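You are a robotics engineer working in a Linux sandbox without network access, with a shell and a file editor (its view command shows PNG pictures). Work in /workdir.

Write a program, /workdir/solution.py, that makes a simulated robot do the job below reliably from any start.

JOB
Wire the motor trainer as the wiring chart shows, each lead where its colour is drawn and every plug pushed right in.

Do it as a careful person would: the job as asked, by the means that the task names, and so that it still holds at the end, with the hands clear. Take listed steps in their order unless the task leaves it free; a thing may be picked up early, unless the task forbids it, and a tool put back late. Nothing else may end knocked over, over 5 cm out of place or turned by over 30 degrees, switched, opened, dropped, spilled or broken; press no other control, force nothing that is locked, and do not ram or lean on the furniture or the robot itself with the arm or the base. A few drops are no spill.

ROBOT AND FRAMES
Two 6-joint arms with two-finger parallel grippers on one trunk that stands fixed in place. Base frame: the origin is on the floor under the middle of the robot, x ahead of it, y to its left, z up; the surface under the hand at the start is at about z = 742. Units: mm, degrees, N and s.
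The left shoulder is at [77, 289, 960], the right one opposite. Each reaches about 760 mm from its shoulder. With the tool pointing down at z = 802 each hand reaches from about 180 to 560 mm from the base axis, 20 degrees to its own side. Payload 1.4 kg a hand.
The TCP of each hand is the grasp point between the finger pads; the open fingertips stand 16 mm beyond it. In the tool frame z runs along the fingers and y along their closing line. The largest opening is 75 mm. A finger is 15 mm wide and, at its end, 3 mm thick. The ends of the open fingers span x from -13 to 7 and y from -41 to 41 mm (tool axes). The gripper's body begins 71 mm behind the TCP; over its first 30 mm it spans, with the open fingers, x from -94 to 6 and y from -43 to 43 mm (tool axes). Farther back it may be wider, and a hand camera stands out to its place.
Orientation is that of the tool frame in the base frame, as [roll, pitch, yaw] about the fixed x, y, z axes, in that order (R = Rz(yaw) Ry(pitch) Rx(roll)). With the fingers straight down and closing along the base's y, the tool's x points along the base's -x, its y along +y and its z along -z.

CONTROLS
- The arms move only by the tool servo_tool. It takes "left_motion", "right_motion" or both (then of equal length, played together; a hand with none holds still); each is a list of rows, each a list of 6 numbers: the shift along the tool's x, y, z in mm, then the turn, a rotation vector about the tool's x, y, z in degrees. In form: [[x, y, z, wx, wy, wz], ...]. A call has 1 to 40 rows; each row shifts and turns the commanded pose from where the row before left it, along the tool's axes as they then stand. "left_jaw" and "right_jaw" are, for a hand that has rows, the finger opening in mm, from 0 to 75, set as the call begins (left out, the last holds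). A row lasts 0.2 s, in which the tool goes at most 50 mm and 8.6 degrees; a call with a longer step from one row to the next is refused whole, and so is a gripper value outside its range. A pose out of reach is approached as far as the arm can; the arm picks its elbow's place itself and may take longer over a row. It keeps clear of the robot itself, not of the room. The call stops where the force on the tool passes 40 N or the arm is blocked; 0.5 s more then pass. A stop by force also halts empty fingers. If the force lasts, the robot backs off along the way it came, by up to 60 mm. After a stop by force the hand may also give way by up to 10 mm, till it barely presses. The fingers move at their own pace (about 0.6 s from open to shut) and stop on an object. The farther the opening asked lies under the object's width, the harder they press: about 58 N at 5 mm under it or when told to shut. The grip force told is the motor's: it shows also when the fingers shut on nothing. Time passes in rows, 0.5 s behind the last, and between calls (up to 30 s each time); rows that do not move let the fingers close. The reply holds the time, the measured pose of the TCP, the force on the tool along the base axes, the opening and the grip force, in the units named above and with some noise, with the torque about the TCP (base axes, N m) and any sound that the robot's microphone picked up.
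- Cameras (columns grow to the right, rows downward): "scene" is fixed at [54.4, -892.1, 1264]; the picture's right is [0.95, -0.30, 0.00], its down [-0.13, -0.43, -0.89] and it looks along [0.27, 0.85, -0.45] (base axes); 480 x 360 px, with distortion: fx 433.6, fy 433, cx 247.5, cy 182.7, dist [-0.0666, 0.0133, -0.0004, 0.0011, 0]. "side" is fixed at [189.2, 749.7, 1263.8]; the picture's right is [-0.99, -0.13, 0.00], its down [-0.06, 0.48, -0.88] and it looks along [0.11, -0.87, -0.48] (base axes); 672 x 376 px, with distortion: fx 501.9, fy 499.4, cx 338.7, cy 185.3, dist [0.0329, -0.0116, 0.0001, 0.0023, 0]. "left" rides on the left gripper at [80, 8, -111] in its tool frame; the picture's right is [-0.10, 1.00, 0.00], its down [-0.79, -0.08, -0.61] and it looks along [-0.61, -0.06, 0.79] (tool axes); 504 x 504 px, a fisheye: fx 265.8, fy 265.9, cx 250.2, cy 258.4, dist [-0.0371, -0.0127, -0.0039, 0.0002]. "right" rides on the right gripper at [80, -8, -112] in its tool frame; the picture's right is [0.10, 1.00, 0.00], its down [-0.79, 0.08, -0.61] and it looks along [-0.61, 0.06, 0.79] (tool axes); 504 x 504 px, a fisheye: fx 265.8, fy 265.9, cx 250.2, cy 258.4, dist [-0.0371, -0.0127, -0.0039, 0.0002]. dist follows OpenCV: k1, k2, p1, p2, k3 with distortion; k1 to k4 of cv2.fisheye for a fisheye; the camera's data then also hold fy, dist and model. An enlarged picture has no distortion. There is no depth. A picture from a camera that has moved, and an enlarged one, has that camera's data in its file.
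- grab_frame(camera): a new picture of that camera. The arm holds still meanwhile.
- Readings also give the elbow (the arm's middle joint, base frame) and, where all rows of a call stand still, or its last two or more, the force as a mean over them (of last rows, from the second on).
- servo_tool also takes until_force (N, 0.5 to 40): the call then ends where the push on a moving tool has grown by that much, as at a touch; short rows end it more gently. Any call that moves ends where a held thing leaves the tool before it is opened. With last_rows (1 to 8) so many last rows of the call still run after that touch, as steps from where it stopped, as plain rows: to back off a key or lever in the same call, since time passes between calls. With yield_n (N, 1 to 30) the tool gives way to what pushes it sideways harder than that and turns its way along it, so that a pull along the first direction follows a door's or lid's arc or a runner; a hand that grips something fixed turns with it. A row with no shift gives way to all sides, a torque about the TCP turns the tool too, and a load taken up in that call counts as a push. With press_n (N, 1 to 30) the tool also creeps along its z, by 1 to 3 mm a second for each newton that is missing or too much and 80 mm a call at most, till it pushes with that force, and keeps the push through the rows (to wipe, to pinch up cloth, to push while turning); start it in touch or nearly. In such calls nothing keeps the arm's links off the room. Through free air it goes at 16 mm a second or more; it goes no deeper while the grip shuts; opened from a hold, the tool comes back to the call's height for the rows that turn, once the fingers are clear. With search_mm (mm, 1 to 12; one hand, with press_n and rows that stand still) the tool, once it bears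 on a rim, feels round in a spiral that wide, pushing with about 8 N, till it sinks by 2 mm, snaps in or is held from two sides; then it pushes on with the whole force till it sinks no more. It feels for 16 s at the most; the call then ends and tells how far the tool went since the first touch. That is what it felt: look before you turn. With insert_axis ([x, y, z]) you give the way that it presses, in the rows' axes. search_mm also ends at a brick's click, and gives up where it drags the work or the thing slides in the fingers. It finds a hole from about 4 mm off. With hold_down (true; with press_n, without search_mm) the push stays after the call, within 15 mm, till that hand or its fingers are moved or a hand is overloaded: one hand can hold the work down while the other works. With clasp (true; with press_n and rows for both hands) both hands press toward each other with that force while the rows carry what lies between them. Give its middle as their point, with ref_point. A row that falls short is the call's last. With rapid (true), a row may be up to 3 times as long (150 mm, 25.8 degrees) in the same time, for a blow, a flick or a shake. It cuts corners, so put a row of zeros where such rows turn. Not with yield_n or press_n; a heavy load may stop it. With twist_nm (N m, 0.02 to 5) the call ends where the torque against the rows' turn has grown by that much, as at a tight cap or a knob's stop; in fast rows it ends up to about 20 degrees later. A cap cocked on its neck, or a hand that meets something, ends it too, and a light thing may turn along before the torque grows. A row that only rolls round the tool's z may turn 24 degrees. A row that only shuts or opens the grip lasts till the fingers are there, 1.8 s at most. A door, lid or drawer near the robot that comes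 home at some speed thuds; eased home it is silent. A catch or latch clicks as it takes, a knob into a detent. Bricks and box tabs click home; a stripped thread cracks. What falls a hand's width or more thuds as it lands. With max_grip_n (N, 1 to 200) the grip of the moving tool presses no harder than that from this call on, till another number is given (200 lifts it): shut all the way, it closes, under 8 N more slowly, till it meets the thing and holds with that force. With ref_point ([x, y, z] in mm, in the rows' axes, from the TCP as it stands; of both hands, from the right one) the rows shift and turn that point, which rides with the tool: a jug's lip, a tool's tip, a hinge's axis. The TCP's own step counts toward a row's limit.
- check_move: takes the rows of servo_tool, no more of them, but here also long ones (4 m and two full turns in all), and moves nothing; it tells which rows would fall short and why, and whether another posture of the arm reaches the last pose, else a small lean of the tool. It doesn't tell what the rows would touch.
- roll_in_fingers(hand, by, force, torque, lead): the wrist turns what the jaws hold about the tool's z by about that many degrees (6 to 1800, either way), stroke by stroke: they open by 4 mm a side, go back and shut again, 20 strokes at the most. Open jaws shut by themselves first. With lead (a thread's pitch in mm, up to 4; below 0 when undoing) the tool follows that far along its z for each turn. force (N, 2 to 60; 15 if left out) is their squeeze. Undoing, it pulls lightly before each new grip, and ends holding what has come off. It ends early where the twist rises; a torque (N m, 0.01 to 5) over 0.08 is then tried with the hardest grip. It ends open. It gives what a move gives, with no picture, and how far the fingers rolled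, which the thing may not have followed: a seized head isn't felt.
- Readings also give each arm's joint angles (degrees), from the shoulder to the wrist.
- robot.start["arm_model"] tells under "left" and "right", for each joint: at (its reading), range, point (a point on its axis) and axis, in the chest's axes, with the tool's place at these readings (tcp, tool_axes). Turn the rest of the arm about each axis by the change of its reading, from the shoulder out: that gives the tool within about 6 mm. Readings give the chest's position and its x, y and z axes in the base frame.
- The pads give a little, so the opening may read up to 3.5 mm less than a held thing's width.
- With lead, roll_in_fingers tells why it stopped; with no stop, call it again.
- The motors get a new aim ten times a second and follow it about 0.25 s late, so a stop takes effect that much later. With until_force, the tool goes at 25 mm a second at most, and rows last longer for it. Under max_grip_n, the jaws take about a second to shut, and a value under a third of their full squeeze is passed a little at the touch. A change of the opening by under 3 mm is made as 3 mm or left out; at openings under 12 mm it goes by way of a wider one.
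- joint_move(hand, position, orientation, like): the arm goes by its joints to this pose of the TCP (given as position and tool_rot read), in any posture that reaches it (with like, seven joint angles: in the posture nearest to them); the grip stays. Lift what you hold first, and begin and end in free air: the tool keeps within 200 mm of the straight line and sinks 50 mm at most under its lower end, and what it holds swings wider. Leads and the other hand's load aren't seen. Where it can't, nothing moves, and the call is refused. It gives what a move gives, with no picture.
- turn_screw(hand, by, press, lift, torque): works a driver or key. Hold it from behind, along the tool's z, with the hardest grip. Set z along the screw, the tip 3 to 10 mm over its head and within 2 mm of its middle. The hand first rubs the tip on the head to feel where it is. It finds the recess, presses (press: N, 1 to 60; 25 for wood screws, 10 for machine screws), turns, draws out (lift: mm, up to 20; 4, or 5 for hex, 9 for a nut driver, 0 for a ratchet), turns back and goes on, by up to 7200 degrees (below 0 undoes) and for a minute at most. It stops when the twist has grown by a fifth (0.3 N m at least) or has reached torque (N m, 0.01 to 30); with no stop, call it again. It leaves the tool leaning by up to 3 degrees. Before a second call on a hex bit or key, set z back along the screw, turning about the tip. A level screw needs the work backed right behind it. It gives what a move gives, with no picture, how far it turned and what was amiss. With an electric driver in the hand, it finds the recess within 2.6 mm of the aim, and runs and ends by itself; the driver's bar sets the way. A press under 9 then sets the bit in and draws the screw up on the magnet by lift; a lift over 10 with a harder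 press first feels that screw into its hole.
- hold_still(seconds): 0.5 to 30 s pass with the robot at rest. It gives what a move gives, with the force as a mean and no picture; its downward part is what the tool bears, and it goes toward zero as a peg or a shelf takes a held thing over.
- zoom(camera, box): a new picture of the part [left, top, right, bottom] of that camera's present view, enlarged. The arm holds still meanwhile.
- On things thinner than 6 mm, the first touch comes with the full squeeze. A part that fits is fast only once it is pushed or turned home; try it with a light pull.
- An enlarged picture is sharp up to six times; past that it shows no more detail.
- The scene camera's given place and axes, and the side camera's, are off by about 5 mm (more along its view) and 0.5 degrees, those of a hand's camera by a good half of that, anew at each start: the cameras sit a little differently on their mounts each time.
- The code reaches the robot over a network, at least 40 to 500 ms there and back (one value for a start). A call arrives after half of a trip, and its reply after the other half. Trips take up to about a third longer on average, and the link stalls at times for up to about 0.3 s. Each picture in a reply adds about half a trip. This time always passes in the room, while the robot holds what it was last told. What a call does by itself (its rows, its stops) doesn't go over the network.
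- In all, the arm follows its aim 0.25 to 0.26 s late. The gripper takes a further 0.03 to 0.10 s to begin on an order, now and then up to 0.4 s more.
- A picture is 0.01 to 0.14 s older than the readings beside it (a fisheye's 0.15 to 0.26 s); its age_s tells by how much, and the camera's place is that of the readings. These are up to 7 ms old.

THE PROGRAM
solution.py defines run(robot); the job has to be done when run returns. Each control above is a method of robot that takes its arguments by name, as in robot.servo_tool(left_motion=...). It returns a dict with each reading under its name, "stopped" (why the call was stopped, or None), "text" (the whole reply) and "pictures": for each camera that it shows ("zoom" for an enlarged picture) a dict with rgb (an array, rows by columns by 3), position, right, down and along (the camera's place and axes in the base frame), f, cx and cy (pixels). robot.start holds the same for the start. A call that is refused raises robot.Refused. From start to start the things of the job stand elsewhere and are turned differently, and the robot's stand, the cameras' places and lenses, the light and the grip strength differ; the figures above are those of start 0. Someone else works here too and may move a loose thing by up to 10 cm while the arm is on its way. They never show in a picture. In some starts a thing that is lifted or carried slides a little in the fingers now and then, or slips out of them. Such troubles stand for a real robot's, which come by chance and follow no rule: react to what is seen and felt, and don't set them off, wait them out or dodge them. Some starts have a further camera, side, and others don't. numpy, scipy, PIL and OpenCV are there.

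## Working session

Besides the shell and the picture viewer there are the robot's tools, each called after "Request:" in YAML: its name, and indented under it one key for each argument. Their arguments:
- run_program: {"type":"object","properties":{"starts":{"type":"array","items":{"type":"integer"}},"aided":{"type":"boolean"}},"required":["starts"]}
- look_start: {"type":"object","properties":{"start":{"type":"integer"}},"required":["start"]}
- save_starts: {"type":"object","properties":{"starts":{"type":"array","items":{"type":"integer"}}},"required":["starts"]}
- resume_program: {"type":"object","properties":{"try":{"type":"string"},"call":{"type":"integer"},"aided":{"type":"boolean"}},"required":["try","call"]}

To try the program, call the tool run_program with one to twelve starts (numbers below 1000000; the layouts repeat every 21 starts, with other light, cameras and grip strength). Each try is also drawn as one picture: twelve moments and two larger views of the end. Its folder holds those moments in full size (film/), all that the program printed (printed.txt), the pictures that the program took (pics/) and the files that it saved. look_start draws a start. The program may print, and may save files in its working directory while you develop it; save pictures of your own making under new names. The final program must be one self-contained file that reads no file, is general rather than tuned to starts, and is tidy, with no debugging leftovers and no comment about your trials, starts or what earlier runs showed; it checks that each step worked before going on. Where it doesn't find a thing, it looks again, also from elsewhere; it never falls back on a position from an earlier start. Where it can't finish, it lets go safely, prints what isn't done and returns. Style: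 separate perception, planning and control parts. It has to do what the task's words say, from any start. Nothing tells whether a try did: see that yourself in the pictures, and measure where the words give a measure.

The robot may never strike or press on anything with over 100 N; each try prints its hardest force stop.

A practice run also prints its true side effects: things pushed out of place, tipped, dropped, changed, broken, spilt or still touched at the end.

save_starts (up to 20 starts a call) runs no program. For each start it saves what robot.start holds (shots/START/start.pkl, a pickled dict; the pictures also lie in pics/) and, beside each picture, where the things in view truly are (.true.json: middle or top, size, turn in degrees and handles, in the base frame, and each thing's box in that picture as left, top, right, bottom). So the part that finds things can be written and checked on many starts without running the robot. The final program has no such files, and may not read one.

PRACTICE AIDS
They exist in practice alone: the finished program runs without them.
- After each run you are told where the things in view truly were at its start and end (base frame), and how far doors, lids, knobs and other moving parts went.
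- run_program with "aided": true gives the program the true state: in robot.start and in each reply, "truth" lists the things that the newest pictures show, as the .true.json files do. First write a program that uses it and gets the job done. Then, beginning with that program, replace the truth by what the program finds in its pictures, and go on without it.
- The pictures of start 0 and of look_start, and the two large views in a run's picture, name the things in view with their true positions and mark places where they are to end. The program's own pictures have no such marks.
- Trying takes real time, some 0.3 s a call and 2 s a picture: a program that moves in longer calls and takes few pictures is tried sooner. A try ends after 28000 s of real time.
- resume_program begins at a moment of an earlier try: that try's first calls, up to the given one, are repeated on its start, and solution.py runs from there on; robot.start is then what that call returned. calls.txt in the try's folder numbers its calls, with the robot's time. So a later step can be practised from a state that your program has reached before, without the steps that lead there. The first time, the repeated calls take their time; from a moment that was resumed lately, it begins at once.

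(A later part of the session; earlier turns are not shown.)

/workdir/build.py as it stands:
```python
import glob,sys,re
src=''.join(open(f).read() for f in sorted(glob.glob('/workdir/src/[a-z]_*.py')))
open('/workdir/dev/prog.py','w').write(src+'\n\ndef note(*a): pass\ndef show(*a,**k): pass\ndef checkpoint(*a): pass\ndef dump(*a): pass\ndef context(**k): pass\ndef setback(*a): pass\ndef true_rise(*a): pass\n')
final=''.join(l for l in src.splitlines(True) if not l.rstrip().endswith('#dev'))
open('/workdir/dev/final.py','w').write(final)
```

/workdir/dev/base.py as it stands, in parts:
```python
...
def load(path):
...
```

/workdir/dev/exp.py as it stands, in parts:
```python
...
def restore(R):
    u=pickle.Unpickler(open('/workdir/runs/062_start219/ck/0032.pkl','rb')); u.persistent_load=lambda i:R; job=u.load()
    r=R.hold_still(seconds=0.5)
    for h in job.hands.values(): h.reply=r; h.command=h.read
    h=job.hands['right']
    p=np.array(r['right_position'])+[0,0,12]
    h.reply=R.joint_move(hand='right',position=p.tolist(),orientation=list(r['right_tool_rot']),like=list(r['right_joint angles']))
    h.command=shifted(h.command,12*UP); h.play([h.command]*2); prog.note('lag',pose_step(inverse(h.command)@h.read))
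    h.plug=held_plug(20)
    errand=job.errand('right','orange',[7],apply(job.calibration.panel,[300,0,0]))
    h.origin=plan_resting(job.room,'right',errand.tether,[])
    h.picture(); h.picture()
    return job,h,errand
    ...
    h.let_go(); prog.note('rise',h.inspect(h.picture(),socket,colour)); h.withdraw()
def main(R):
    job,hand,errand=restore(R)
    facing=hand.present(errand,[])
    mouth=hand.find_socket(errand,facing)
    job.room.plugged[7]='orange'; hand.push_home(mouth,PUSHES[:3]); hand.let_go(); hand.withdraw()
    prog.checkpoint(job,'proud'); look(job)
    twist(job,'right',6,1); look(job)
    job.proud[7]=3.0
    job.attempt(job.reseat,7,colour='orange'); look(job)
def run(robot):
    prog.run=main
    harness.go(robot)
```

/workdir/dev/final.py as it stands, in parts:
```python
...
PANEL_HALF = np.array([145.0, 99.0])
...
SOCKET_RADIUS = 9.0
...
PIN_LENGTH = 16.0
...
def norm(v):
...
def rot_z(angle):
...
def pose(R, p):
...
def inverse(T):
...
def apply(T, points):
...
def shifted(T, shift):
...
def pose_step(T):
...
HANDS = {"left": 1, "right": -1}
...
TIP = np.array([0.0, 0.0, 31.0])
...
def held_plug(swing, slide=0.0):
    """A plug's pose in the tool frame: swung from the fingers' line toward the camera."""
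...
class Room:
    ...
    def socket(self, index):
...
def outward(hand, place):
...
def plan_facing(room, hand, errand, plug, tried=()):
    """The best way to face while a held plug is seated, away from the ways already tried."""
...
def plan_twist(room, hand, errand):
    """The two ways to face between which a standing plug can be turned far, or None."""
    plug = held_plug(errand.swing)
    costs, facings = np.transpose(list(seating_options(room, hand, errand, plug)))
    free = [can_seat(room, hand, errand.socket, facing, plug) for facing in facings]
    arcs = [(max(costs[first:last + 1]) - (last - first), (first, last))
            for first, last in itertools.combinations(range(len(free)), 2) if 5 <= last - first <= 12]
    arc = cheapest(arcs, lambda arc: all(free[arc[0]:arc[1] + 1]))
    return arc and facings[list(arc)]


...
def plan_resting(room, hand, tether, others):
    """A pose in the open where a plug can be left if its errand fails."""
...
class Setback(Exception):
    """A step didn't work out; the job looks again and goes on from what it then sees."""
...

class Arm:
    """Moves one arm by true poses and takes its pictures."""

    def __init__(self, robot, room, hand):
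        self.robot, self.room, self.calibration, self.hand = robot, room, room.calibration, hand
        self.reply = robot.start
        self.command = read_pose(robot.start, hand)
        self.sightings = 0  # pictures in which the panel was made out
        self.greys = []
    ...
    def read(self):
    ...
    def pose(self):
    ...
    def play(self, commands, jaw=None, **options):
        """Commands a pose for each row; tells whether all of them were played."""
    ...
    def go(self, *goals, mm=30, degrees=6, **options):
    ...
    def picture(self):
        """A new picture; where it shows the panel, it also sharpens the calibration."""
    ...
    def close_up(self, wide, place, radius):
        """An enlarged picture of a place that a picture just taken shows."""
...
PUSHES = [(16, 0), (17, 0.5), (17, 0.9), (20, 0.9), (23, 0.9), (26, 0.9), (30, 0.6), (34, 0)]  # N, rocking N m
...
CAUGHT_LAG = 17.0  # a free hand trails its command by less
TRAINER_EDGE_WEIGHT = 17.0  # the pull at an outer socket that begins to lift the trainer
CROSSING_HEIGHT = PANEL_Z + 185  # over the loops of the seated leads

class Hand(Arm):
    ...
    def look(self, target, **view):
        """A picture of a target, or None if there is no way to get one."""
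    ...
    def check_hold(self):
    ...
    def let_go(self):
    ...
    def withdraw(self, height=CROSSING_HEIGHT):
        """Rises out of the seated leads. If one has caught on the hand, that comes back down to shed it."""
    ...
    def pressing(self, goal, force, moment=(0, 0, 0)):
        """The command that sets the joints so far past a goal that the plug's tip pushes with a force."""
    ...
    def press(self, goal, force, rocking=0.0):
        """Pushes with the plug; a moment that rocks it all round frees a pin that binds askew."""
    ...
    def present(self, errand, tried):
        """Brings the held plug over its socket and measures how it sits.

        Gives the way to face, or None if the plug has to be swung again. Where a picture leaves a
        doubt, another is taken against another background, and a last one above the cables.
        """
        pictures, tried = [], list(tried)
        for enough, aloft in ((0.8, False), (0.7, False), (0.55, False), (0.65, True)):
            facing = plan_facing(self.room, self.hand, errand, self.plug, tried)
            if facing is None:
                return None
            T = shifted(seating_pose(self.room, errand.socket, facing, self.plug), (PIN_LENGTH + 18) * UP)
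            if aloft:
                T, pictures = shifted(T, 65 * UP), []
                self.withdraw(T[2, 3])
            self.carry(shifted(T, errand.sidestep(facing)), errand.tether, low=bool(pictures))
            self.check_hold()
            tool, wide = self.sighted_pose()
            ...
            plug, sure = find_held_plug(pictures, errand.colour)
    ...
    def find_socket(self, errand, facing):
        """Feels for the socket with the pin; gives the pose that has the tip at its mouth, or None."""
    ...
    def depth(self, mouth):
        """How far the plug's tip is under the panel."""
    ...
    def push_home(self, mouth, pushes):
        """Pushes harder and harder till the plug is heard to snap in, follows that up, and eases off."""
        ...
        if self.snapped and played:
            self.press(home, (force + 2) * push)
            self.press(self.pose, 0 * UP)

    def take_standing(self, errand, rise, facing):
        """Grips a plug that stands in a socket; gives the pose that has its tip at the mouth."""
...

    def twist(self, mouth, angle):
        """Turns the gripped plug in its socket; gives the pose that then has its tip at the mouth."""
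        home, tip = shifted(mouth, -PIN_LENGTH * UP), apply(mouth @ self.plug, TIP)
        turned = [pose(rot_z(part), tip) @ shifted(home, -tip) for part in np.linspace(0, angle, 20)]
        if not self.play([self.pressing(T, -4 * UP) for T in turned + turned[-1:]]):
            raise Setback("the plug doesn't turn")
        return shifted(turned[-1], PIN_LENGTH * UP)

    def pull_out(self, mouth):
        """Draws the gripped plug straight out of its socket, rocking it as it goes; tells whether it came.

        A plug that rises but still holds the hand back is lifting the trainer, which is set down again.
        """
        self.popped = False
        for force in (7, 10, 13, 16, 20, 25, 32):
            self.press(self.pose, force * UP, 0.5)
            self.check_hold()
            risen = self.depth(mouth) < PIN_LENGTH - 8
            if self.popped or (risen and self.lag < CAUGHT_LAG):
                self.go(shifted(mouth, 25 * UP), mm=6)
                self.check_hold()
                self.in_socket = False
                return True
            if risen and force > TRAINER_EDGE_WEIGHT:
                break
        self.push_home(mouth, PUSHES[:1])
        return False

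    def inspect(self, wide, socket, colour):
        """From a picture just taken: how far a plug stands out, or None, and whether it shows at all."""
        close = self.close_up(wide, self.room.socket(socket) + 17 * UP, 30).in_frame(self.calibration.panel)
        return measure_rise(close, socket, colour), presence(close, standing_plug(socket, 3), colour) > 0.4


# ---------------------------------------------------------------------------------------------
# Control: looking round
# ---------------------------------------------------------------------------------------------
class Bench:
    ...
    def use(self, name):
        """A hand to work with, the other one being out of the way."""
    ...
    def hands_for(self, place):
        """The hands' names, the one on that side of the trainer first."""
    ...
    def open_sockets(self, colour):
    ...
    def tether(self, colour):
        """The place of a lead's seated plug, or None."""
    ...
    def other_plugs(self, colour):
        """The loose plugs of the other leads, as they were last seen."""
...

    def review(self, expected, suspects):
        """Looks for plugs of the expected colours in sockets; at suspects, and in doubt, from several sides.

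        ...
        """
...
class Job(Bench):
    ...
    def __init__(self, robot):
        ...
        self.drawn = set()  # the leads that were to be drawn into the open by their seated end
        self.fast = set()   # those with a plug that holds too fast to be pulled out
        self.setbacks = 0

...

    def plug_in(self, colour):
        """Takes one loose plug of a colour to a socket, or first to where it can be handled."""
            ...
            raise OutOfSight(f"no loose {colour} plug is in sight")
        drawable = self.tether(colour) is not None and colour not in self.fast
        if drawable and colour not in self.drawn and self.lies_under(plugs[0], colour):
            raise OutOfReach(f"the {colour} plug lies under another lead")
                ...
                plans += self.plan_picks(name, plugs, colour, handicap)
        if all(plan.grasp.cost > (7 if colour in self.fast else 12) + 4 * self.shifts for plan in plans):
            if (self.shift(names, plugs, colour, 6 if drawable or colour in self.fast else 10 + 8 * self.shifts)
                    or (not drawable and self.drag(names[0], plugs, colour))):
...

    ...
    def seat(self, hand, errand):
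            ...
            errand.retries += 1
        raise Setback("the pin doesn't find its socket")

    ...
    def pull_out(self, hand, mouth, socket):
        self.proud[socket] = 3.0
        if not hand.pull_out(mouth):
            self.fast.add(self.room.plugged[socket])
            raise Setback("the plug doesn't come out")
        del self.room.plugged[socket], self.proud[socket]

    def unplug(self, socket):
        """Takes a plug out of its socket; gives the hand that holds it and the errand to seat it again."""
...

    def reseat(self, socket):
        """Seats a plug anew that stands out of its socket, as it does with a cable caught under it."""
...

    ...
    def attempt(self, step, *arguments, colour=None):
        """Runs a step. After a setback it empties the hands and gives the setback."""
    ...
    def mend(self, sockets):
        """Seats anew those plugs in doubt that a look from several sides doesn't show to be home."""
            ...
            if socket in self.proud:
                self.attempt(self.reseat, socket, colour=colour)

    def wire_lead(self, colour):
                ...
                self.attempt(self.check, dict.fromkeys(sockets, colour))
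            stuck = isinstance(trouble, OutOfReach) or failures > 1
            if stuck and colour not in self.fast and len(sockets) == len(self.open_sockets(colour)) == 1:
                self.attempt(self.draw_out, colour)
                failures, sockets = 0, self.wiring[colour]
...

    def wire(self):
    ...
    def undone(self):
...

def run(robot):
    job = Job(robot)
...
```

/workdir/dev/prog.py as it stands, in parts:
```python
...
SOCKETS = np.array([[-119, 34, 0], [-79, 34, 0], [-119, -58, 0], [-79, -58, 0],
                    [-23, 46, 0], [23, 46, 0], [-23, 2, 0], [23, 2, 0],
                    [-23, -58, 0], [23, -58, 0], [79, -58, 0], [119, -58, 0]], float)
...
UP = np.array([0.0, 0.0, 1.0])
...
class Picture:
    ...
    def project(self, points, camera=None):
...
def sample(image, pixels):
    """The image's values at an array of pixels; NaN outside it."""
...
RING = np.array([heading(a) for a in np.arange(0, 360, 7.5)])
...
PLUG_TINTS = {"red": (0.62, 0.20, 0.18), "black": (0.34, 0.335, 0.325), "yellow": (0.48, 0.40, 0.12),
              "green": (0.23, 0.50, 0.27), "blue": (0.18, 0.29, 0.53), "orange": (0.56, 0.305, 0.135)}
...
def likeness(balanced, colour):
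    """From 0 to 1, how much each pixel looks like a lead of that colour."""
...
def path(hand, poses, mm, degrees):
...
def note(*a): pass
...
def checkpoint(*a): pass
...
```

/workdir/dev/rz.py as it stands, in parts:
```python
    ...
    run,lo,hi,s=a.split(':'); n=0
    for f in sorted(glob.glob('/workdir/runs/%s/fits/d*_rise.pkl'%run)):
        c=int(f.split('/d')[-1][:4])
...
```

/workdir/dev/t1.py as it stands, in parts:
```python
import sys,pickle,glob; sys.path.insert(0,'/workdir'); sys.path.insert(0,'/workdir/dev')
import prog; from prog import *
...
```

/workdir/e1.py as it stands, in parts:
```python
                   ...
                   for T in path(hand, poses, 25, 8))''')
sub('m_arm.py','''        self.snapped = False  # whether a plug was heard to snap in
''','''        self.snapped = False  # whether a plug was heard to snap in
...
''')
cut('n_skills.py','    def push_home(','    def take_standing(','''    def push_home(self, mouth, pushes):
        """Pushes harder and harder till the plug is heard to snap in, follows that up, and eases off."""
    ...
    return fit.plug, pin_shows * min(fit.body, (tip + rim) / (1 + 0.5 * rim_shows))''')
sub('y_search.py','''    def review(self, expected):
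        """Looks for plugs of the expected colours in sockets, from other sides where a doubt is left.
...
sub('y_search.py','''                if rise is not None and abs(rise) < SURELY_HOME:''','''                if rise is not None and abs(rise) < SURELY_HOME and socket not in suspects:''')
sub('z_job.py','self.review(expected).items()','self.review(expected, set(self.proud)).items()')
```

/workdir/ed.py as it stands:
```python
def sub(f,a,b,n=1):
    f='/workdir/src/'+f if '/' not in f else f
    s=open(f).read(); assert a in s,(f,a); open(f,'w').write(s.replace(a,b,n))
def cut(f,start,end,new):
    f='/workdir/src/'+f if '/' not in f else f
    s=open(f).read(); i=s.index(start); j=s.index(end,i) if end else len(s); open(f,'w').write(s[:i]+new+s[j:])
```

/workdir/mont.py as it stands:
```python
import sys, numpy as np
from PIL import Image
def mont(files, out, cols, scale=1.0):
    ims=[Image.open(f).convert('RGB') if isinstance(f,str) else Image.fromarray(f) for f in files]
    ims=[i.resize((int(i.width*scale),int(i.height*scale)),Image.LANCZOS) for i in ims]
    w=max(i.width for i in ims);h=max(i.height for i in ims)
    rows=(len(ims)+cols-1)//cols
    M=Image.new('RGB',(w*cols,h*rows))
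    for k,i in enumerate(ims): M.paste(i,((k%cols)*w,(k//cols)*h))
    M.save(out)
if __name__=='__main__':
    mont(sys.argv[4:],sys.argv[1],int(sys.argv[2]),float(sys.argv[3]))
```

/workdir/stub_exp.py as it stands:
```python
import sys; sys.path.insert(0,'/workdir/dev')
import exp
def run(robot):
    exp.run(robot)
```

View /workdir/v/a.png

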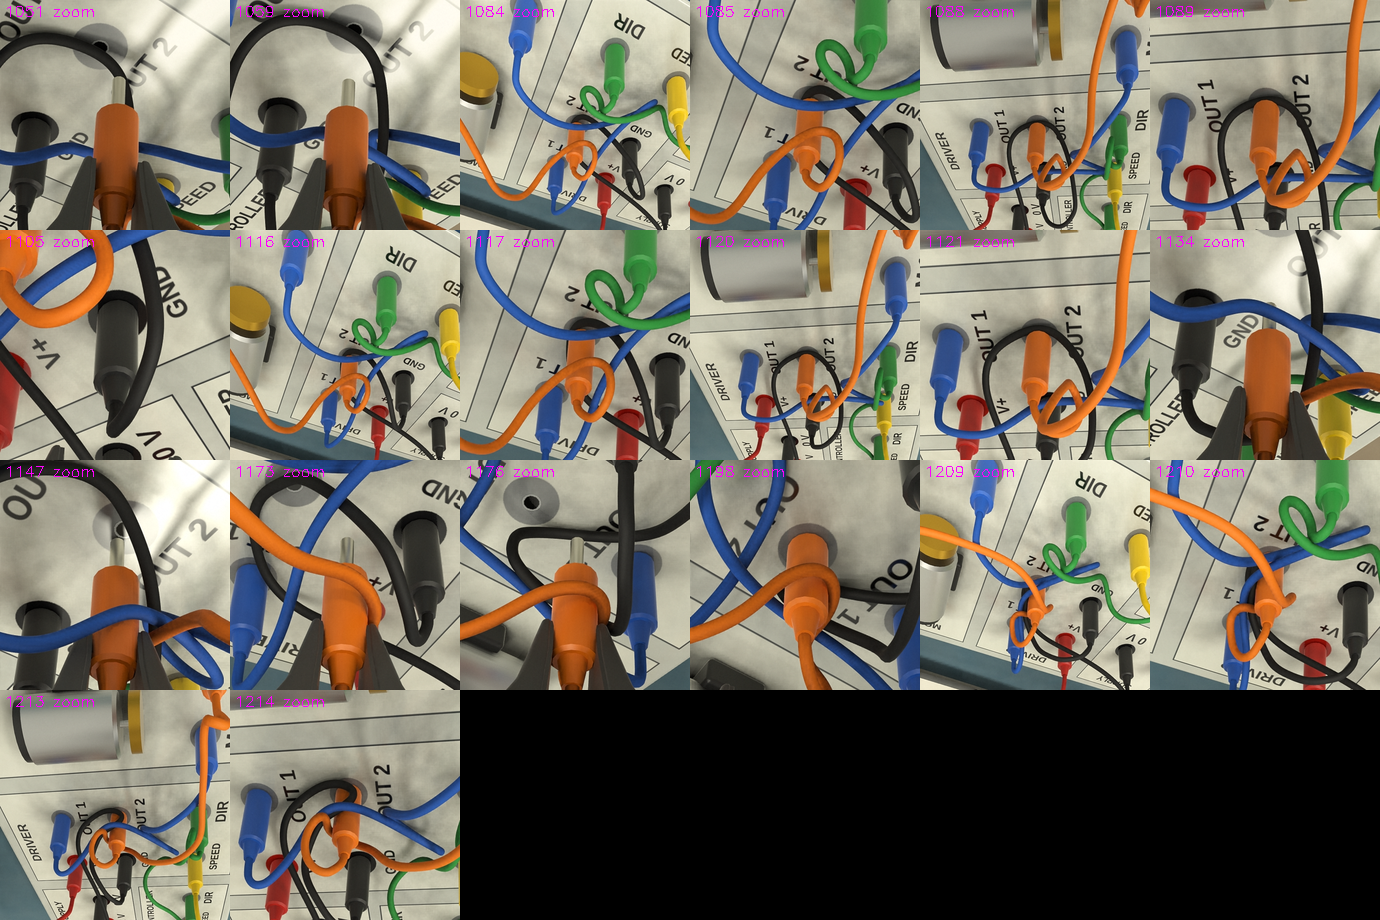

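```bash
cd /workdir; sed -n 366,395p src/d_plugs.py; cat > dev/pc.py <<'E'
import sys,glob,pickle; sys.path.insert(0,'/workdir/dev'); sys.path.insert(0,'/workdir')
from prog import *
from mont import mont
def score(p,s):
    spots=SOCKETS[s]+np.concatenate([r*RING for r in (7.5,9,10.5,12)])+2*UP
    b=sample(p.rgb,p.project(spots))/p.neutral
    return {c:likeness(b,c).mean() for c in PLUG_TINTS}
ims=[]
for spec in sys.argv[1:]:
    run,a,b,s=spec.split(':'); d=glob.glob('/workdir/runs/'+run+'*')[0]
    for f in sorted(glob.glob(d+'/fits/d*_rise.pkl')):
        n=int(f.split('/')[-1][1:5])
        if int(a)<=n<=int(b):
            D=pickle.load(open(f,'rb')); p=D['pic']; p.rgb=p.rgb.astype(np.float32)
            if D['a'][0]!=int(s): continue
            sc=score(p,int(s)); print(run,n,D['a'],{c:round(float(v),2) for c,v in sc.items() if v>0.02 and c!=D['a'][1]})
            im=cv2.resize(p.rgb.astype(np.uint8),(200,200)); cv2.putText(im,str(n),(4,16),0,0.5,(255,0,255),1); ims.append(im)
mont(ims,'/workdir/v/a.png',7)
E
cd dev; python3 pc.py 064:0:999:7 059_start212:540:760:9 059_start216:290:360:6 059_start214:420:470:9 059_start215:140:200:4
```

```text
def standing_plug(socket, rise=0.0):
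    """A plug's pose in the panel frame, short of home by rise."""
    return pose(rot_x(180), SOCKETS[socket] + (TIP[2] - PIN_LENGTH + rise) * UP)


def ring_offset(picture, socket):
    """How far from its place a socket's ring shows, beside the plug that stands in it."""
    rays = RING[RING @ heading(azimuth(picture.pose[:3, 3] - SOCKETS[socket])) > -0.6]
    shifts, smooth = plane_grid(3, 3, 0.25).reshape(-1, 3), cv2.GaussianBlur(picture.rgb, (0, 0), 1.2)
    inside, outside = (sample(smooth, picture.project(SOCKETS[socket] + shifts[:, None] + radius * rays)).sum(-1)
                       for radius in (SOCKET_RADIUS - 0.35, SOCKET_RADIUS + 0.35))
    darker = np.nan_to_num(np.tanh((outside - inside) / (outside + 1) / 0.2)).mean(1)
    return shifts[np.argmax(darker - norm(shifts) / 60)]


def measure_rise(picture, socket, colour):
    """How far a plug stands out of its socket, in a picture posed in the panel frame, or None."""
    alike, home = likeness_map(picture, colour), shifted(standing_plug(socket), ring_offset(picture, socket))
    plug = max((shifted(home, rise * UP) for rise in np.arange(0, 14, 1.0)),
               key=lambda plug: outline_contrast(picture, alike, plug, -16))
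    fits = [fit_plug([picture], start, colour, [0.2, 0.2, 3, 1, 1], reaches=(1.5, 0.8, 0.5))
            for start in (home, plug)]
    fit = min(fits, key=lambda fit: (fit.plug[2, 3] - home[2, 3]) / 100 - fit.body)
    rise = fit.plug[2, 3] - home[2, 3]
    note("    rise", socket, colour, rise, fit.body, presence(picture, fit.plug, colour))  #dev
    return rise if fit.body > 0.55 and presence(picture, fit.plug, colour) > 0.4 else None
064 34 (7, 'orange') {'black': 0.12, 'blue': 0.12}
064 38 (7, 'orange') {'black': 0.15}
064 66 (7, 'orange') {'black': 0.13, 'blue': 0.13}
064 70 (7, 'orange') {'black': 0.19}
064 147 (7, 'orange') {'red': 0.06}
064 159 (7, 'orange') {'black': 0.04, 'blue': 0.23}
064 163 (7, 'orange') {'black': 0.11, 'blue': 0.17}
059_start212 559 (9, 'green') {}
059_start212 570 (9, 'green') {}
059_start212 573 (9, 'green') {}
059_start212 576 (9, 'green') {}
059_start212 621 (9, 'green') {}
059_start212 713 (9, 'green') {'black': 0.14}
059_start212 725 (9, 'green') {'black': 0.14}
059_start212 728 (9, 'green') {'black': 0.1}
059_start212 731 (9, 'green') {'black': 0.13}
059_start216 307 (6, 'black') {'red': 0.06}
059_start216 318 (6, 'black') {'red': 0.14}
059_start216 321 (6, 'black') {'red': 0.2}
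059_start216 324 (6, 'black') {'red': 0.17}
059_start214 428 (9, 'green') {'black': 0.11}
059_start214 438 (9, 'green') {'black': 0.07}
059_start214 441 (9, 'green') {'black': 0.06}
059_start214 444 (9, 'green') {'black': 0.04}
059_start215 150 (4, 'red') {}
059_start215 162 (4, 'red') {}
059_start215 165 (4, 'red') {}
059_start215 168 (4, 'red') {}
```

View /workdir/v/a.png

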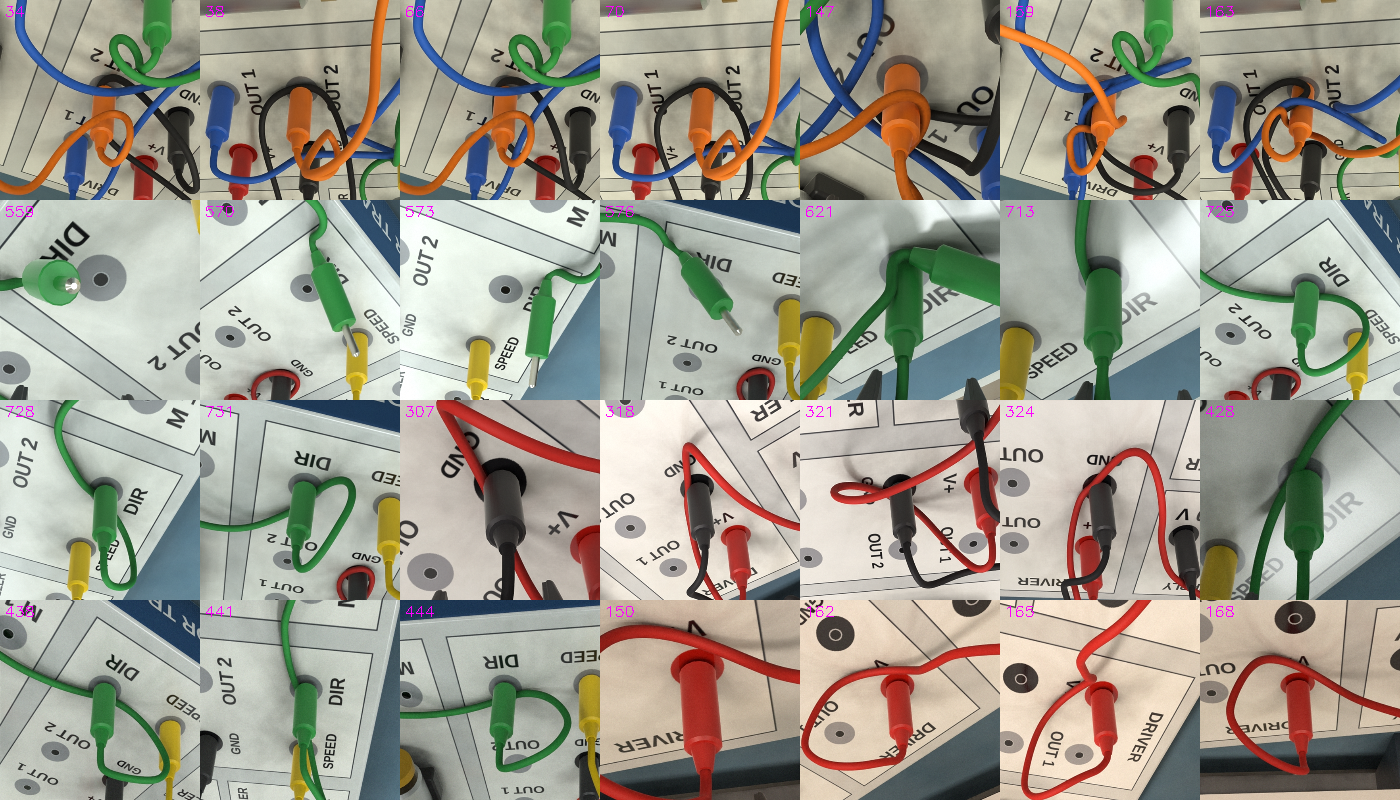

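```bash
cd /workdir/dev; python3 - <<'E'
s=open('pc.py').read()
s=s.replace("for r in (7.5,9,10.5,12)","for r in (10,11,12,13)")
open('pc.py','w').write(s)
E
python3 pc.py 064:0:999:7 059_start212:700:760:9 059_start216:290:360:6 059_start214:420:470:9 059_start215:140:200:4 032_start119:620:660:7 032_start122:780:800:7 032_start120:660:700:3 032_start116:300:340:6
```

```text
064 34 (7, 'orange') {'black': 0.14, 'blue': 0.11}
064 38 (7, 'orange') {'black': 0.14}
064 66 (7, 'orange') {'black': 0.08, 'blue': 0.11}
064 70 (7, 'orange') {'black': 0.13}
064 147 (7, 'orange') {'red': 0.06}
064 159 (7, 'orange') {'black': 0.03, 'blue': 0.21}
064 163 (7, 'orange') {'black': 0.1, 'blue': 0.13}
059_start212 713 (9, 'green') {'black': 0.06}
059_start212 725 (9, 'green') {'black': 0.03}
059_start212 728 (9, 'green') {'black': 0.02}
059_start212 731 (9, 'green') {}
059_start216 307 (6, 'black') {'red': 0.05}
059_start216 318 (6, 'black') {'red': 0.15}
059_start216 321 (6, 'black') {'red': 0.16}
059_start216 324 (6, 'black') {'red': 0.13}
059_start214 428 (9, 'green') {'black': 0.04}
059_start214 438 (9, 'green') {}
059_start214 441 (9, 'green') {}
059_start214 444 (9, 'green') {}
059_start215 150 (4, 'red') {}
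059_start215 162 (4, 'red') {}
059_start215 165 (4, 'red') {}
059_start215 168 (4, 'red') {}
032_start119 626 (7, 'orange') {'black': 0.03, 'blue': 0.14}
032_start119 646 (7, 'orange') {'blue': 0.32}
032_start119 653 (7, 'orange') {}
032_start122 784 (7, 'orange') {}
032_start122 791 (7, 'orange') {'black': 0.06, 'green': 0.13}
032_start120 666 (3, 'green') {'black': 0.15, 'yellow': 0.25}
032_start120 687 (3, 'green') {'black': 0.03, 'yellow': 0.27}
032_start116 303 (6, 'black') {'red': 0.13}
032_start116 331 (6, 'black') {}
```

```bash
cd /workdir; cat > /tmp/e2.py <<'E'
from ed import *
open('/workdir/src/d_plugs.py','a').write('''

def cover_round(picture, place, colour):
    """How much of the panel just outside the ring of the socket at a place shows a lead's colour."""
    spots = place + np.concatenate([(SOCKET_RADIUS + beyond) * RING for beyond in (1, 2, 3, 4)]) + 2 * UP
    return likeness(sample(picture.rgb, picture.project(spots)) / picture.neutral, colour).mean()
''')
sub('y_search.py','''    def review(self, expected, suspects):''','''    def lead_under(self, socket):
        """The colour of another lead that passes the foot of a socket's plug, or None."""
        place, pictures = self.room.socket(socket), []
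        hand = self.use(self.hands_for(place)[0])
        for turn in (-50, 0, 50):
            wide = hand.look(place, facing=outward(hand.hand, place) + turn, steepness=42, distance=260)
            pictures += [hand.close_up(wide, place, 30)] if wide else []
        covers = {colour: np.median([cover_round(picture, place, colour) for picture in pictures])
                  for colour in self.room.plugged.values() if pictures and colour != self.room.plugged[socket]}
        note("UNDER", {colour: round(float(cover), 2) for colour, cover in covers.items()})  #dev
        return max((colour for colour in covers if covers[colour] > 0.07), key=covers.get, default=None)

    def review(self, expected, suspects):''')
sub('n_skills.py','''TRAINER_EDGE_WEIGHT = 17.0  # the pull at an outer socket that begins to lift the trainer
''','''TRAINER_WEIGHT = 32.0
''')
sub('n_skills.py','''            self.press(home, (force + 2) * push)
''','''            self.press(home, (force + 2) * push, 0.5)
''')
sub('n_skills.py','''        plug = held_plug(errand.swing)
        over = ''','''        if facing is None:
            raise Setback("the socket is out of reach")
        plug = held_plug(errand.swing)
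        over = ''')
cut('n_skills.py','    def twist(self, mouth, angle):','    def inspect(','''    def twist(self, mouth, angle):
        """Turns the gripped plug in its socket, and sees to it that it stays home."""
        tip = apply(mouth @ self.plug, TIP)
        mouths = [pose(rot_z(part), tip) @ shifted(mouth, -tip) for part in [*np.linspace(0, angle, 20), angle]]
        if not self.play([self.pressing(shifted(T, -PIN_LENGTH * UP), -4 * UP) for T in mouths]):
            raise Setback("the plug doesn't turn")
        note("  twisted", angle, pose_step(inverse(mouths[-1]) @ self.pose), self.force, self.gap)  #dev
        self.push_home(mouths[-1], PUSHES[:1])

    def pull_out(self, mouth, socket):
        """Draws the gripped plug straight out of its socket, rocking it as it goes; tells whether it came.

        A plug that rises but still holds the hand back is lifting the trainer, which is set down again.
        """
        tipping = TRAINER_WEIGHT * min(PANEL_HALF / (PANEL_HALF + np.abs(SOCKETS[socket, :2])))
        self.popped = False
        for force in (7, 10, 13, 16, 20, 25, 32):
            self.press(self.pose, force * UP, 0.5)
            self.check_hold()
            risen = self.depth(mouth) < PIN_LENGTH - 8
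            if self.popped or (risen and self.lag < CAUGHT_LAG):
                break
            if force > tipping:
                self.press(shifted(mouth, -PIN_LENGTH * UP), -6 * UP)
                note("  SETDOWN", force, self.popped)  #dev
                if self.depth(mouth) > PIN_LENGTH / 2:
                    self.push_home(mouth, PUSHES[:1])
                    return False
                break
        note("  pulled", force, self.lag)  #dev
        self.go(shifted(mouth, 25 * UP), mm=6)
        self.check_hold()
        self.in_socket = False
        return True

''')
sub('z_job.py','''        self.fast = set()   # those with a plug that holds too fast to be pulled out
''','''        self.fast = set()   # the sockets that hold their plugs too fast to pull them out
''')
sub('z_job.py','''    def plug_in(self, colour):''','''    def is_stuck(self, colour):
        """Whether a lead can't be towed by its seated end."""
        return any(socket in self.fast and socket in self.room.plugged for socket in self.wiring[colour])

    def plug_in(self, colour):''')
sub('z_job.py','''        drawable = self.tether(colour) is not None and colour not in self.fast
''','''        stuck = self.is_stuck(colour)
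        drawable = self.tether(colour) is not None and not stuck
''')
sub('z_job.py','''(7 if colour in self.fast else 12)''','''(7 if stuck else 12)''')
sub('z_job.py','''6 if drawable or colour in self.fast else''','''6 if drawable or stuck else''')
sub('z_job.py','''        if not hand.pull_out(mouth):
            self.fast.add(self.room.plugged[socket])
''','''        if not hand.pull_out(mouth, socket):
            self.fast.add(socket)
''')
cut('z_job.py','    def unplug(self, socket):','    def reseat(','''    @contextlib.contextmanager
    def reaching(self, socket):
        """Gives a hand and its errand for the plug in a socket, which meanwhile doesn't count as in the way."""
        colour = self.room.plugged.pop(socket)
        try:
            for name in self.hands_for(self.room.socket(socket)):
                errand = self.errand(name, colour, [socket],
                                     apply(self.calibration.panel, [-300 * HANDS[name], 0, 0]))
                if errand:
                    break
            else:
                raise Setback("the socket is out of reach")
            yield self.use(name), errand
        finally:
            self.room.plugged[socket] = colour

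    def unplug(self, socket):
        """Takes a plug out of its socket; gives the hand that holds it and the errand to seat it again."""
        with self.reaching(socket) as (hand, errand):
            facing = plan_facing(self.room, hand.hand, errand, held_plug(errand.swing), self.regrips[socket])
            self.regrips[socket] += [] if facing is None else [facing]
            mouth = hand.take_standing(errand, self.proud.get(socket, 0.0), facing)
        hand.origin = plan_resting(self.room, hand.hand, errand.tether, self.other_plugs(errand.colour))
        self.pull_out(hand, mouth, socket)
        return hand, errand

    def make_room(self, socket):
        """Moves the loop of a lead that is caught under a socket's plug, by turning that lead's nearer plug."""
        colour = self.lead_under(socket)
        if colour is None:
            return
        nearer = min((other for other in self.wiring[colour] if other in self.room.plugged),
                     key=lambda other: norm(SOCKETS[other] - SOCKETS[socket]))
        with self.reaching(nearer) as (hand, errand):
            facings = plan_twist(self.room, hand.hand, errand)
            if facings is None:
                raise Setback("there is no room to turn the plug")
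            mouth = hand.take_standing(errand, 0.0, facings[0])
        hand.twist(mouth, facings[1] - facings[0])
        hand.let_go()
        hand.withdraw()

''')
sub('z_job.py','''                self.attempt(self.reseat, socket, colour=colour)
''','''                self.attempt(self.make_room, socket)
                self.attempt(self.reseat, socket, colour=colour)
''')
sub('z_job.py','''            stuck = isinstance(trouble, OutOfReach) or failures > 1
            if stuck and colour not in self.fast and len(sockets) == len(self.open_sockets(colour)) == 1:
''','''            in_vain = isinstance(trouble, OutOfReach) or failures > 1
            if in_vain and not self.is_stuck(colour) and len(sockets) == len(self.open_sockets(colour)) == 1:
''')
E
PYTHONPATH=/workdir python3 /tmp/e2.py; python3 build.py; python3 dev/lint.py dev/final.py; grep -n "fast" src/z_job.py
```

```text
unused globals []
unused members []
unknown attrs {'fun', 'jac', 'x'}
long [] lines 2429
17:        self.fast = set()   # the sockets that hold their plugs too fast to pull them out
31:        return any(socket in self.fast and socket in self.room.plugged for socket in self.wiring[colour])
150:            self.fast.add(socket)
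```

```bash
cd /workdir; cat > /tmp/e3.py <<'E'
from ed import *
cut('n_skills.py','''            if self.popped or (risen and self.lag < CAUGHT_LAG):''','''        note("  pulled"''','''            out = self.popped or (risen and self.lag < CAUGHT_LAG)
            if out or (risen and force > tipping):
                break
        if not out:
            self.press(shifted(mouth, -PIN_LENGTH * UP), -6 * UP)
            note("  SETDOWN", force, self.popped)  #dev
            if self.depth(mouth) > PIN_LENGTH / 2:
                self.push_home(mouth, PUSHES[:1])
                return False
''')
E
PYTHONPATH=/workdir python3 /tmp/e3.py; python3 build.py; python3 dev/lint.py dev/final.py; grep -n "def pull_out(self, mouth" -A28 dev/final.py
python3 - <<'E'
s=open('/workdir/dev/exp.py').read()
a=s.index('def main(R)'); b=s.index('def run(robot)')
s=s[:a]+'''def main(R):
    job,hand,errand=restore(R)
    job.fast=set()
    facing=hand.present(errand,[])
    mouth=hand.find_socket(errand,facing)
    job.room.plugged[7]='orange'; hand.push_home(mouth,PUSHES[:5]); hand.let_go(); hand.withdraw()
    job.proud[7]=3.0
    prog.checkpoint(job,'proud')
    for _ in range(3): job.mend([7]); prog.note('STATE',job.undone())
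    look(job)
'''+s[b:]
open('/workdir/dev/exp.py','w').write(s)
E
cp stub_exp.py solution.py
```

```text
unused globals []
unused members []
unknown attrs {'x', 'fun', 'jac'}
long [] lines 2429
1931:    def pull_out(self, mouth, socket):
1932-        """Draws the gripped plug straight out of its socket, rocking it as it goes; tells whether it came.
1933-
1934-        A plug that rises but still holds the hand back is lifting the trainer, which is set down again.
1935-        """
1936-        tipping = TRAINER_WEIGHT * min(PANEL_HALF / (PANEL_HALF + np.abs(SOCKETS[socket, :2])))
1937-        self.popped = False
1938-        for force in (7, 10, 13, 16, 20, 25, 32):
1939-            self.press(self.pose, force * UP, 0.5)
1940-            self.check_hold()
1941-            risen = self.depth(mouth) < PIN_LENGTH - 8
1942-            out = self.popped or (risen and self.lag < CAUGHT_LAG)
1943-            if out or (risen and force > tipping):
1944-                break
1945-        if not out:
1946-            self.press(shifted(mouth, -PIN_LENGTH * UP), -6 * UP)
1947-            if self.depth(mouth) > PIN_LENGTH / 2:
1948-                self.push_home(mouth, PUSHES[:1])
1949-                return False
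1950-        self.go(shifted(mouth, 25 * UP), mm=6)
1951-        self.check_hold()
1952-        self.in_socket = False
1953-        return True
1954-
1955-    def inspect(self, wide, socket, colour):
1956-        """From a picture just taken: how far a plug stands out, or None, and whether it shows at all."""
1957-        close = self.close_up(wide, self.room.socket(socket) + 17 * UP, 30).in_frame(self.calibration.panel)
1958-        return measure_rise(close, socket, colour), presence(close, standing_plug(socket, 3), colour) > 0.4
1959-
```

Request:
resume_program:
  try: "061_start219"
  call: 1051

```text
start 219: the program ran to its end; ended at 1788 s after 74 calls; force stops 0; side effects: mt orange lead a is still touched; mt orange lead is still touched; picture: runs/065_start219/film.png
truly, at the start (base frame, mm): red patch lead middle [462.0, 220.0, 745.0]; red plug middle [427.0, 129.0, 748.0], turned -8.0 degrees; red plug middle [468.0, 123.0, 748.0], turned -8.0 degrees; black patch lead middle [541.0, 231.0, 745.0]; black plug middle [508.0, 140.0, 748.0], turned -6.0 degrees; black plug middle [550.0, 135.0, 748.0], turned 169.0 degrees; yellow patch lead middle [684.0, 214.0, 745.0]; yellow plug middle [653.0, 122.0, 748.0], turned -4.0 degrees; yellow plug middle [695.0, 118.0, 748.0], turned -4.0 degrees; green patch lead middle [459.0, -378.0, 745.0]; green plug middle [397.0, -303.0, 748.0], turned -157.0 degrees; green plug middle [435.0, -284.0, 748.0], turned 29.0 degrees; blue patch lead middle [540.0, -423.0, 746.0]; blue plug middle [519.0, -327.0, 748.0], turned 0.0 degrees; blue plug middle [561.0, -329.0, 748.0], turned -1.0 degrees; orange patch lead middle [580.0, -384.0, 745.0]
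truly, at the end (base frame, mm): red patch lead middle [569.0, -4.0, 867.0]; red plug middle [543.0, -59.0, 803.0], turned 140.0 degrees; red plug middle [524.0, 36.0, 803.0], turned -27.0 degrees; black patch lead middle [504.0, -66.0, 826.0]; black plug middle [527.0, -4.0, 803.0], turned 11.0 degrees; black plug middle [499.0, -62.0, 803.0], turned -12.0 degrees; yellow patch lead middle [403.0, -21.0, 873.0]; yellow plug middle [432.0, 28.0, 803.0], turned -38.0 degrees; yellow plug middle [440.0, -67.0, 803.0], turned -22.0 degrees; green patch lead middle [446.0, -57.0, 825.0]; green plug middle [443.0, -113.0, 803.0], turned 23.0 degrees; green plug middle [435.0, -11.0, 803.0], turned -68.0 degrees; blue patch lead middle [482.0, -109.0, 828.0]; blue plug middle [547.0, -105.0, 803.0], turned -56.0 degrees; blue plug middle [448.0, -169.0, 803.0], turned -127.0 degrees; orange patch lead middle [470.0, -162.0, 861.0]
ERR
```

```bash
cd /workdir; cp keep/final061.py solution.py; ./lg 065 | grep -v " held \| desc " | cut -c1-200; cd dev; python3 wd.py 065 1052 9999 6 230 all
```

```text
 3 lag [1.1 0.2 1.8 -0.1 -0.1 0.1]
 4 MOVED [2.5 0.6 1.7] 4
 8 holds 19.88 for 20.0 facing 123.83 [1.6 -0. -8.5] sure 1.0
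 10 line 0 [-2.8 0.1 -0.1 0. -0.3 0. ]
 16 tip [-0.4 2. 2.3] [-3. -1.8 5.3] [0. 2. 1. -1. 1. -0.] None
 17 MISSED [-2. -1. 2.3]
 21 line 0 [-1.4 0.1 1.1 -0.1 -0.3 -0. ]
 27 tip [-0.8 1.8 -0.2] [-3.1 -0.9 5.6] [0. 2. 1. -1. 1. 0.] None
 28 MISSED [-2. -1.5 1.2]
 32 line 1.2 [-0.8 0.2 0.3 0. -0.2 0. ]
 38 tip [0.7 0.6 -0.2] [0.7 0.5 6.4] [0. 2. 0. -0. 0. -0.] None
 39 MISSED [-1.5 -0.3 0.9]
 43 line -1.2 [-2.5 -0.4 1.1 -0.1 -0.1 -0.1]
 49 tip [5.9 3.8 -0.6] [-0.5 -0.6 4.8] [0. 2. 0. 1. 1. 0.] None
 50 MISSED [-1.8 7. 0.5]
 54 line 2.4 [0.1 -0.3 0.1 0.1 -0.2 0.1]
 60 tip [0.5 -0. -0.6] [-1. -0.4 7.2] [0. 2. 1. -0. 0. -0.] None
 61 MISSED [-2.8 -2.2 0.5]
 65 line -2.4 [-2.6 0.2 1.2 -0.2 -0.2 -0.1]
 71 tip [7.1 1.5 -0.6] [0.8 0.1 5.7] [0. 2. 0. 1. 0. 0.] None
 72 MISSED [2.4 9.5 0.5]
Traceback (most recent call last):
 File "/workdir/dev/harness.py", line 57, in go
 else: prog.run(R)
 ~~~~~~~~^^^
 File "/workdir/dev/exp.py", line 47, in main
 job.room.plugged[7]='orange'; hand.push_home(mouth,PUSHES[:5]); hand.let_go(); hand.withdraw()
 ~~~~~~~~~~~~~~^^^^^^^^^^^^^^^^^^
 File "/workdir/dev/prog.py", line 1938, in push_home
 home = shifted(mouth, -PIN_LENGTH * UP)
 File "/workdir/dev/prog.py", line 119, in shifted
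 return pose(T[:3, :3], T[:3, 3] + shift)
 ~^^^^^^^^
TypeError: 'NoneType' object is not subscriptable
 74 END real 308 cpu 5
22
```

View /workdir/v/a.png

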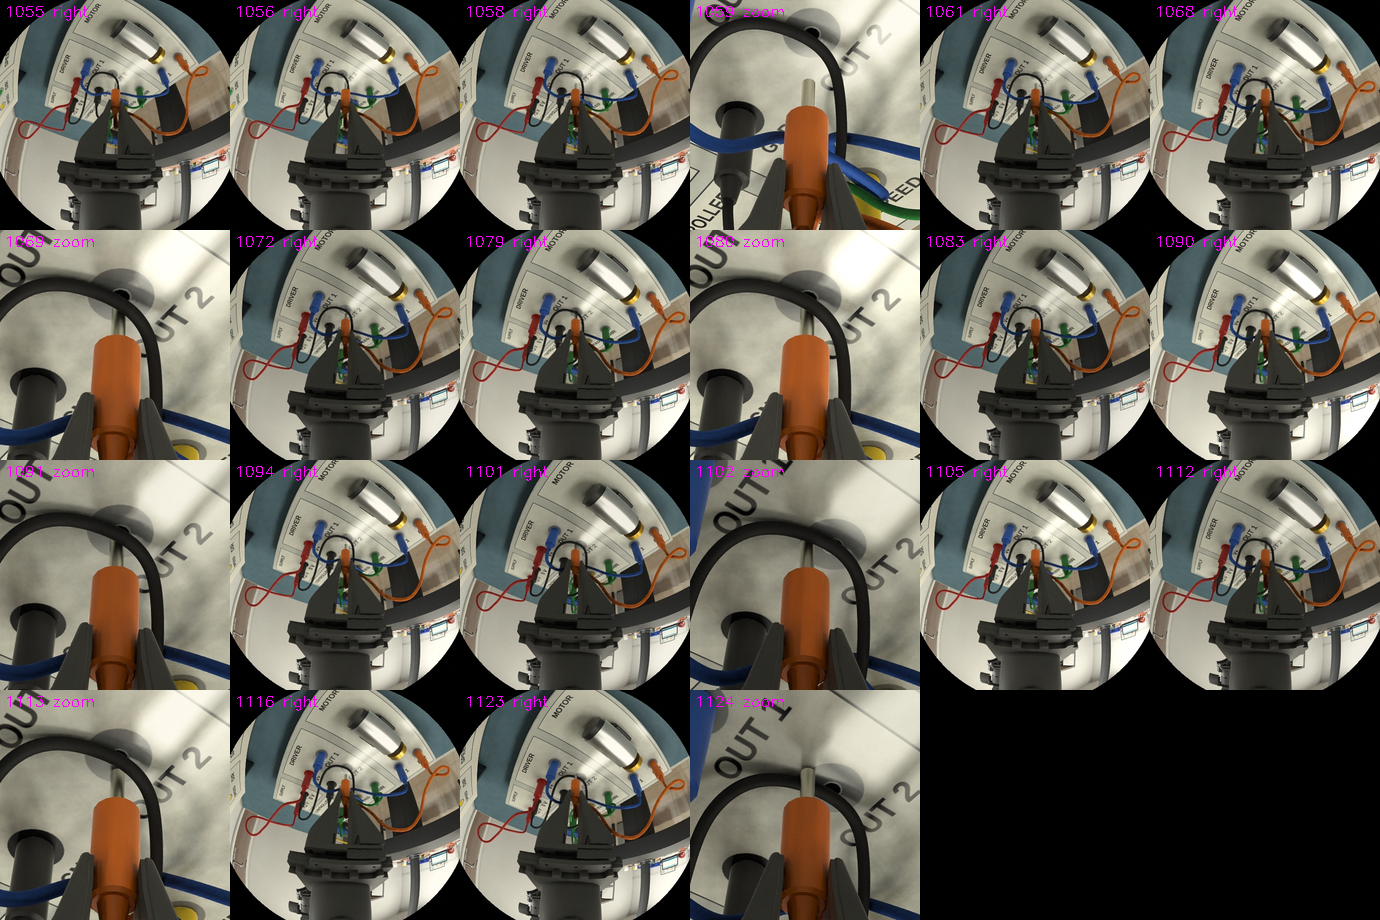

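```bash
cd /workdir; cat > /tmp/e4.py <<'E'
from ed import *
sub('m_arm.py','''class Arm:''','''class Missed(Setback):
    """A pin doesn't find its socket."""


class Arm:''')
sub('z_job.py','''raise Setback("the pin doesn't find its socket")''','''raise Missed("the pin doesn't find its socket")''')
sub('y_search.py','''    def lead_under(self, socket):
        """The colour of another lead that passes the foot of a socket's plug, or None."""''','''    def lead_across(self, socket):
        """The colour of a lead that lies across a socket and doesn't belong there, or None."""''')
sub('y_search.py','''if pictures and colour != self.room.plugged[socket]}''','''if pictures and socket not in self.wiring[colour]}''')
sub('z_job.py','''        """Moves the loop of a lead that is caught under a socket's plug, by turning that lead's nearer plug."""
        colour = self.lead_under(socket)''','''        """Moves the loop of a lead that lies across a socket, by turning that lead's nearer plug."""
        colour = self.lead_across(socket)''')
sub('z_job.py','''            in_vain = ''','''            if isinstance(trouble, Missed):
                for socket in sockets:
                    self.attempt(self.make_room, socket)
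            in_vain = ''')
E
PYTHONPATH=/workdir python3 /tmp/e4.py; python3 build.py; python3 dev/lint.py dev/final.py
python3 - <<'E'
s=open('/workdir/dev/exp.py').read()
a=s.index('def main(R)'); b=s.index('def run(robot)')
s=s[:a]+'''def main(R):
    job,hand,errand=restore(R)
    job.fast=set()
    trouble=job.attempt(job.seat,hand,errand,colour='orange')
    if isinstance(trouble,Missed): job.attempt(job.make_room,7)
    job.mend([7]); prog.note('STATE',job.undone())
    job.wire(); prog.note('STATE',job.undone())
    if not job.regrips[7] and not trouble: job.attempt(job.make_room,7)
    look(job)
'''+s[b:]
open('/workdir/dev/exp.py','w').write(s)
E
cp stub_exp.py solution.py
```

```text
unused globals []
unused members []
unknown attrs {'fun', 'jac', 'x'}
long [] lines 2436
```

Request:
resume_program:
  try: "061_start219"
  call: 1051

```text
start 219: the program ran to its end; ended at 3590 s after 1083 calls; force stops 0; side effects: none; picture: runs/066_start219/film.png
truly, at the start (base frame, mm): red patch lead middle [462.0, 220.0, 745.0]; red plug middle [427.0, 129.0, 748.0], turned -8.0 degrees; red plug middle [468.0, 123.0, 748.0], turned -8.0 degrees; black patch lead middle [541.0, 231.0, 745.0]; black plug middle [508.0, 140.0, 748.0], turned -6.0 degrees; black plug middle [550.0, 135.0, 748.0], turned 169.0 degrees; yellow patch lead middle [684.0, 214.0, 745.0]; yellow plug middle [653.0, 122.0, 748.0], turned -4.0 degrees; yellow plug middle [695.0, 118.0, 748.0], turned -4.0 degrees; green patch lead middle [459.0, -378.0, 745.0]; green plug middle [397.0, -303.0, 748.0], turned -157.0 degrees; green plug middle [435.0, -284.0, 748.0], turned 29.0 degrees; blue patch lead middle [540.0, -423.0, 746.0]; blue plug middle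 [519.0, -327.0, 748.0], turned 0.0 degrees; blue plug middle [561.0, -329.0, 748.0], turned -1.0 degrees; orange patch lead middle [580.0, -384.0, 745.0]
truly, at the end (base frame, mm): red patch lead middle [567.0, -3.0, 868.0]; red plug middle [543.0, -59.0, 803.0], turned 150.0 degrees; red plug middle [524.0, 36.0, 803.0], turned -32.0 degrees; black patch lead middle [498.0, -66.0, 827.0]; black plug middle [527.0, -4.0, 803.0], turned 17.0 degrees; black plug middle [499.0, -62.0, 803.0], turned -16.0 degrees; yellow patch lead middle [404.0, -21.0, 873.0]; yellow plug middle [432.0, 28.0, 803.0], turned -33.0 degrees; yellow plug middle [440.0, -67.0, 803.0], turned -29.0 degrees; green patch lead middle [446.0, -57.0, 825.0]; green plug middle [443.0, -113.0, 803.0], turned 27.0 degrees; green plug middle [435.0, -11.0, 803.0], turned -66.0 degrees; blue patch lead middle [506.0, -124.0, 823.0]; blue plug middle [547.0, -105.0, 804.0], turned 65.0 degrees; blue plug middle [448.0, -169.0, 803.0], turned -129.0 degrees; orange patch lead middle [489.0, -131.0, 834.0]
```

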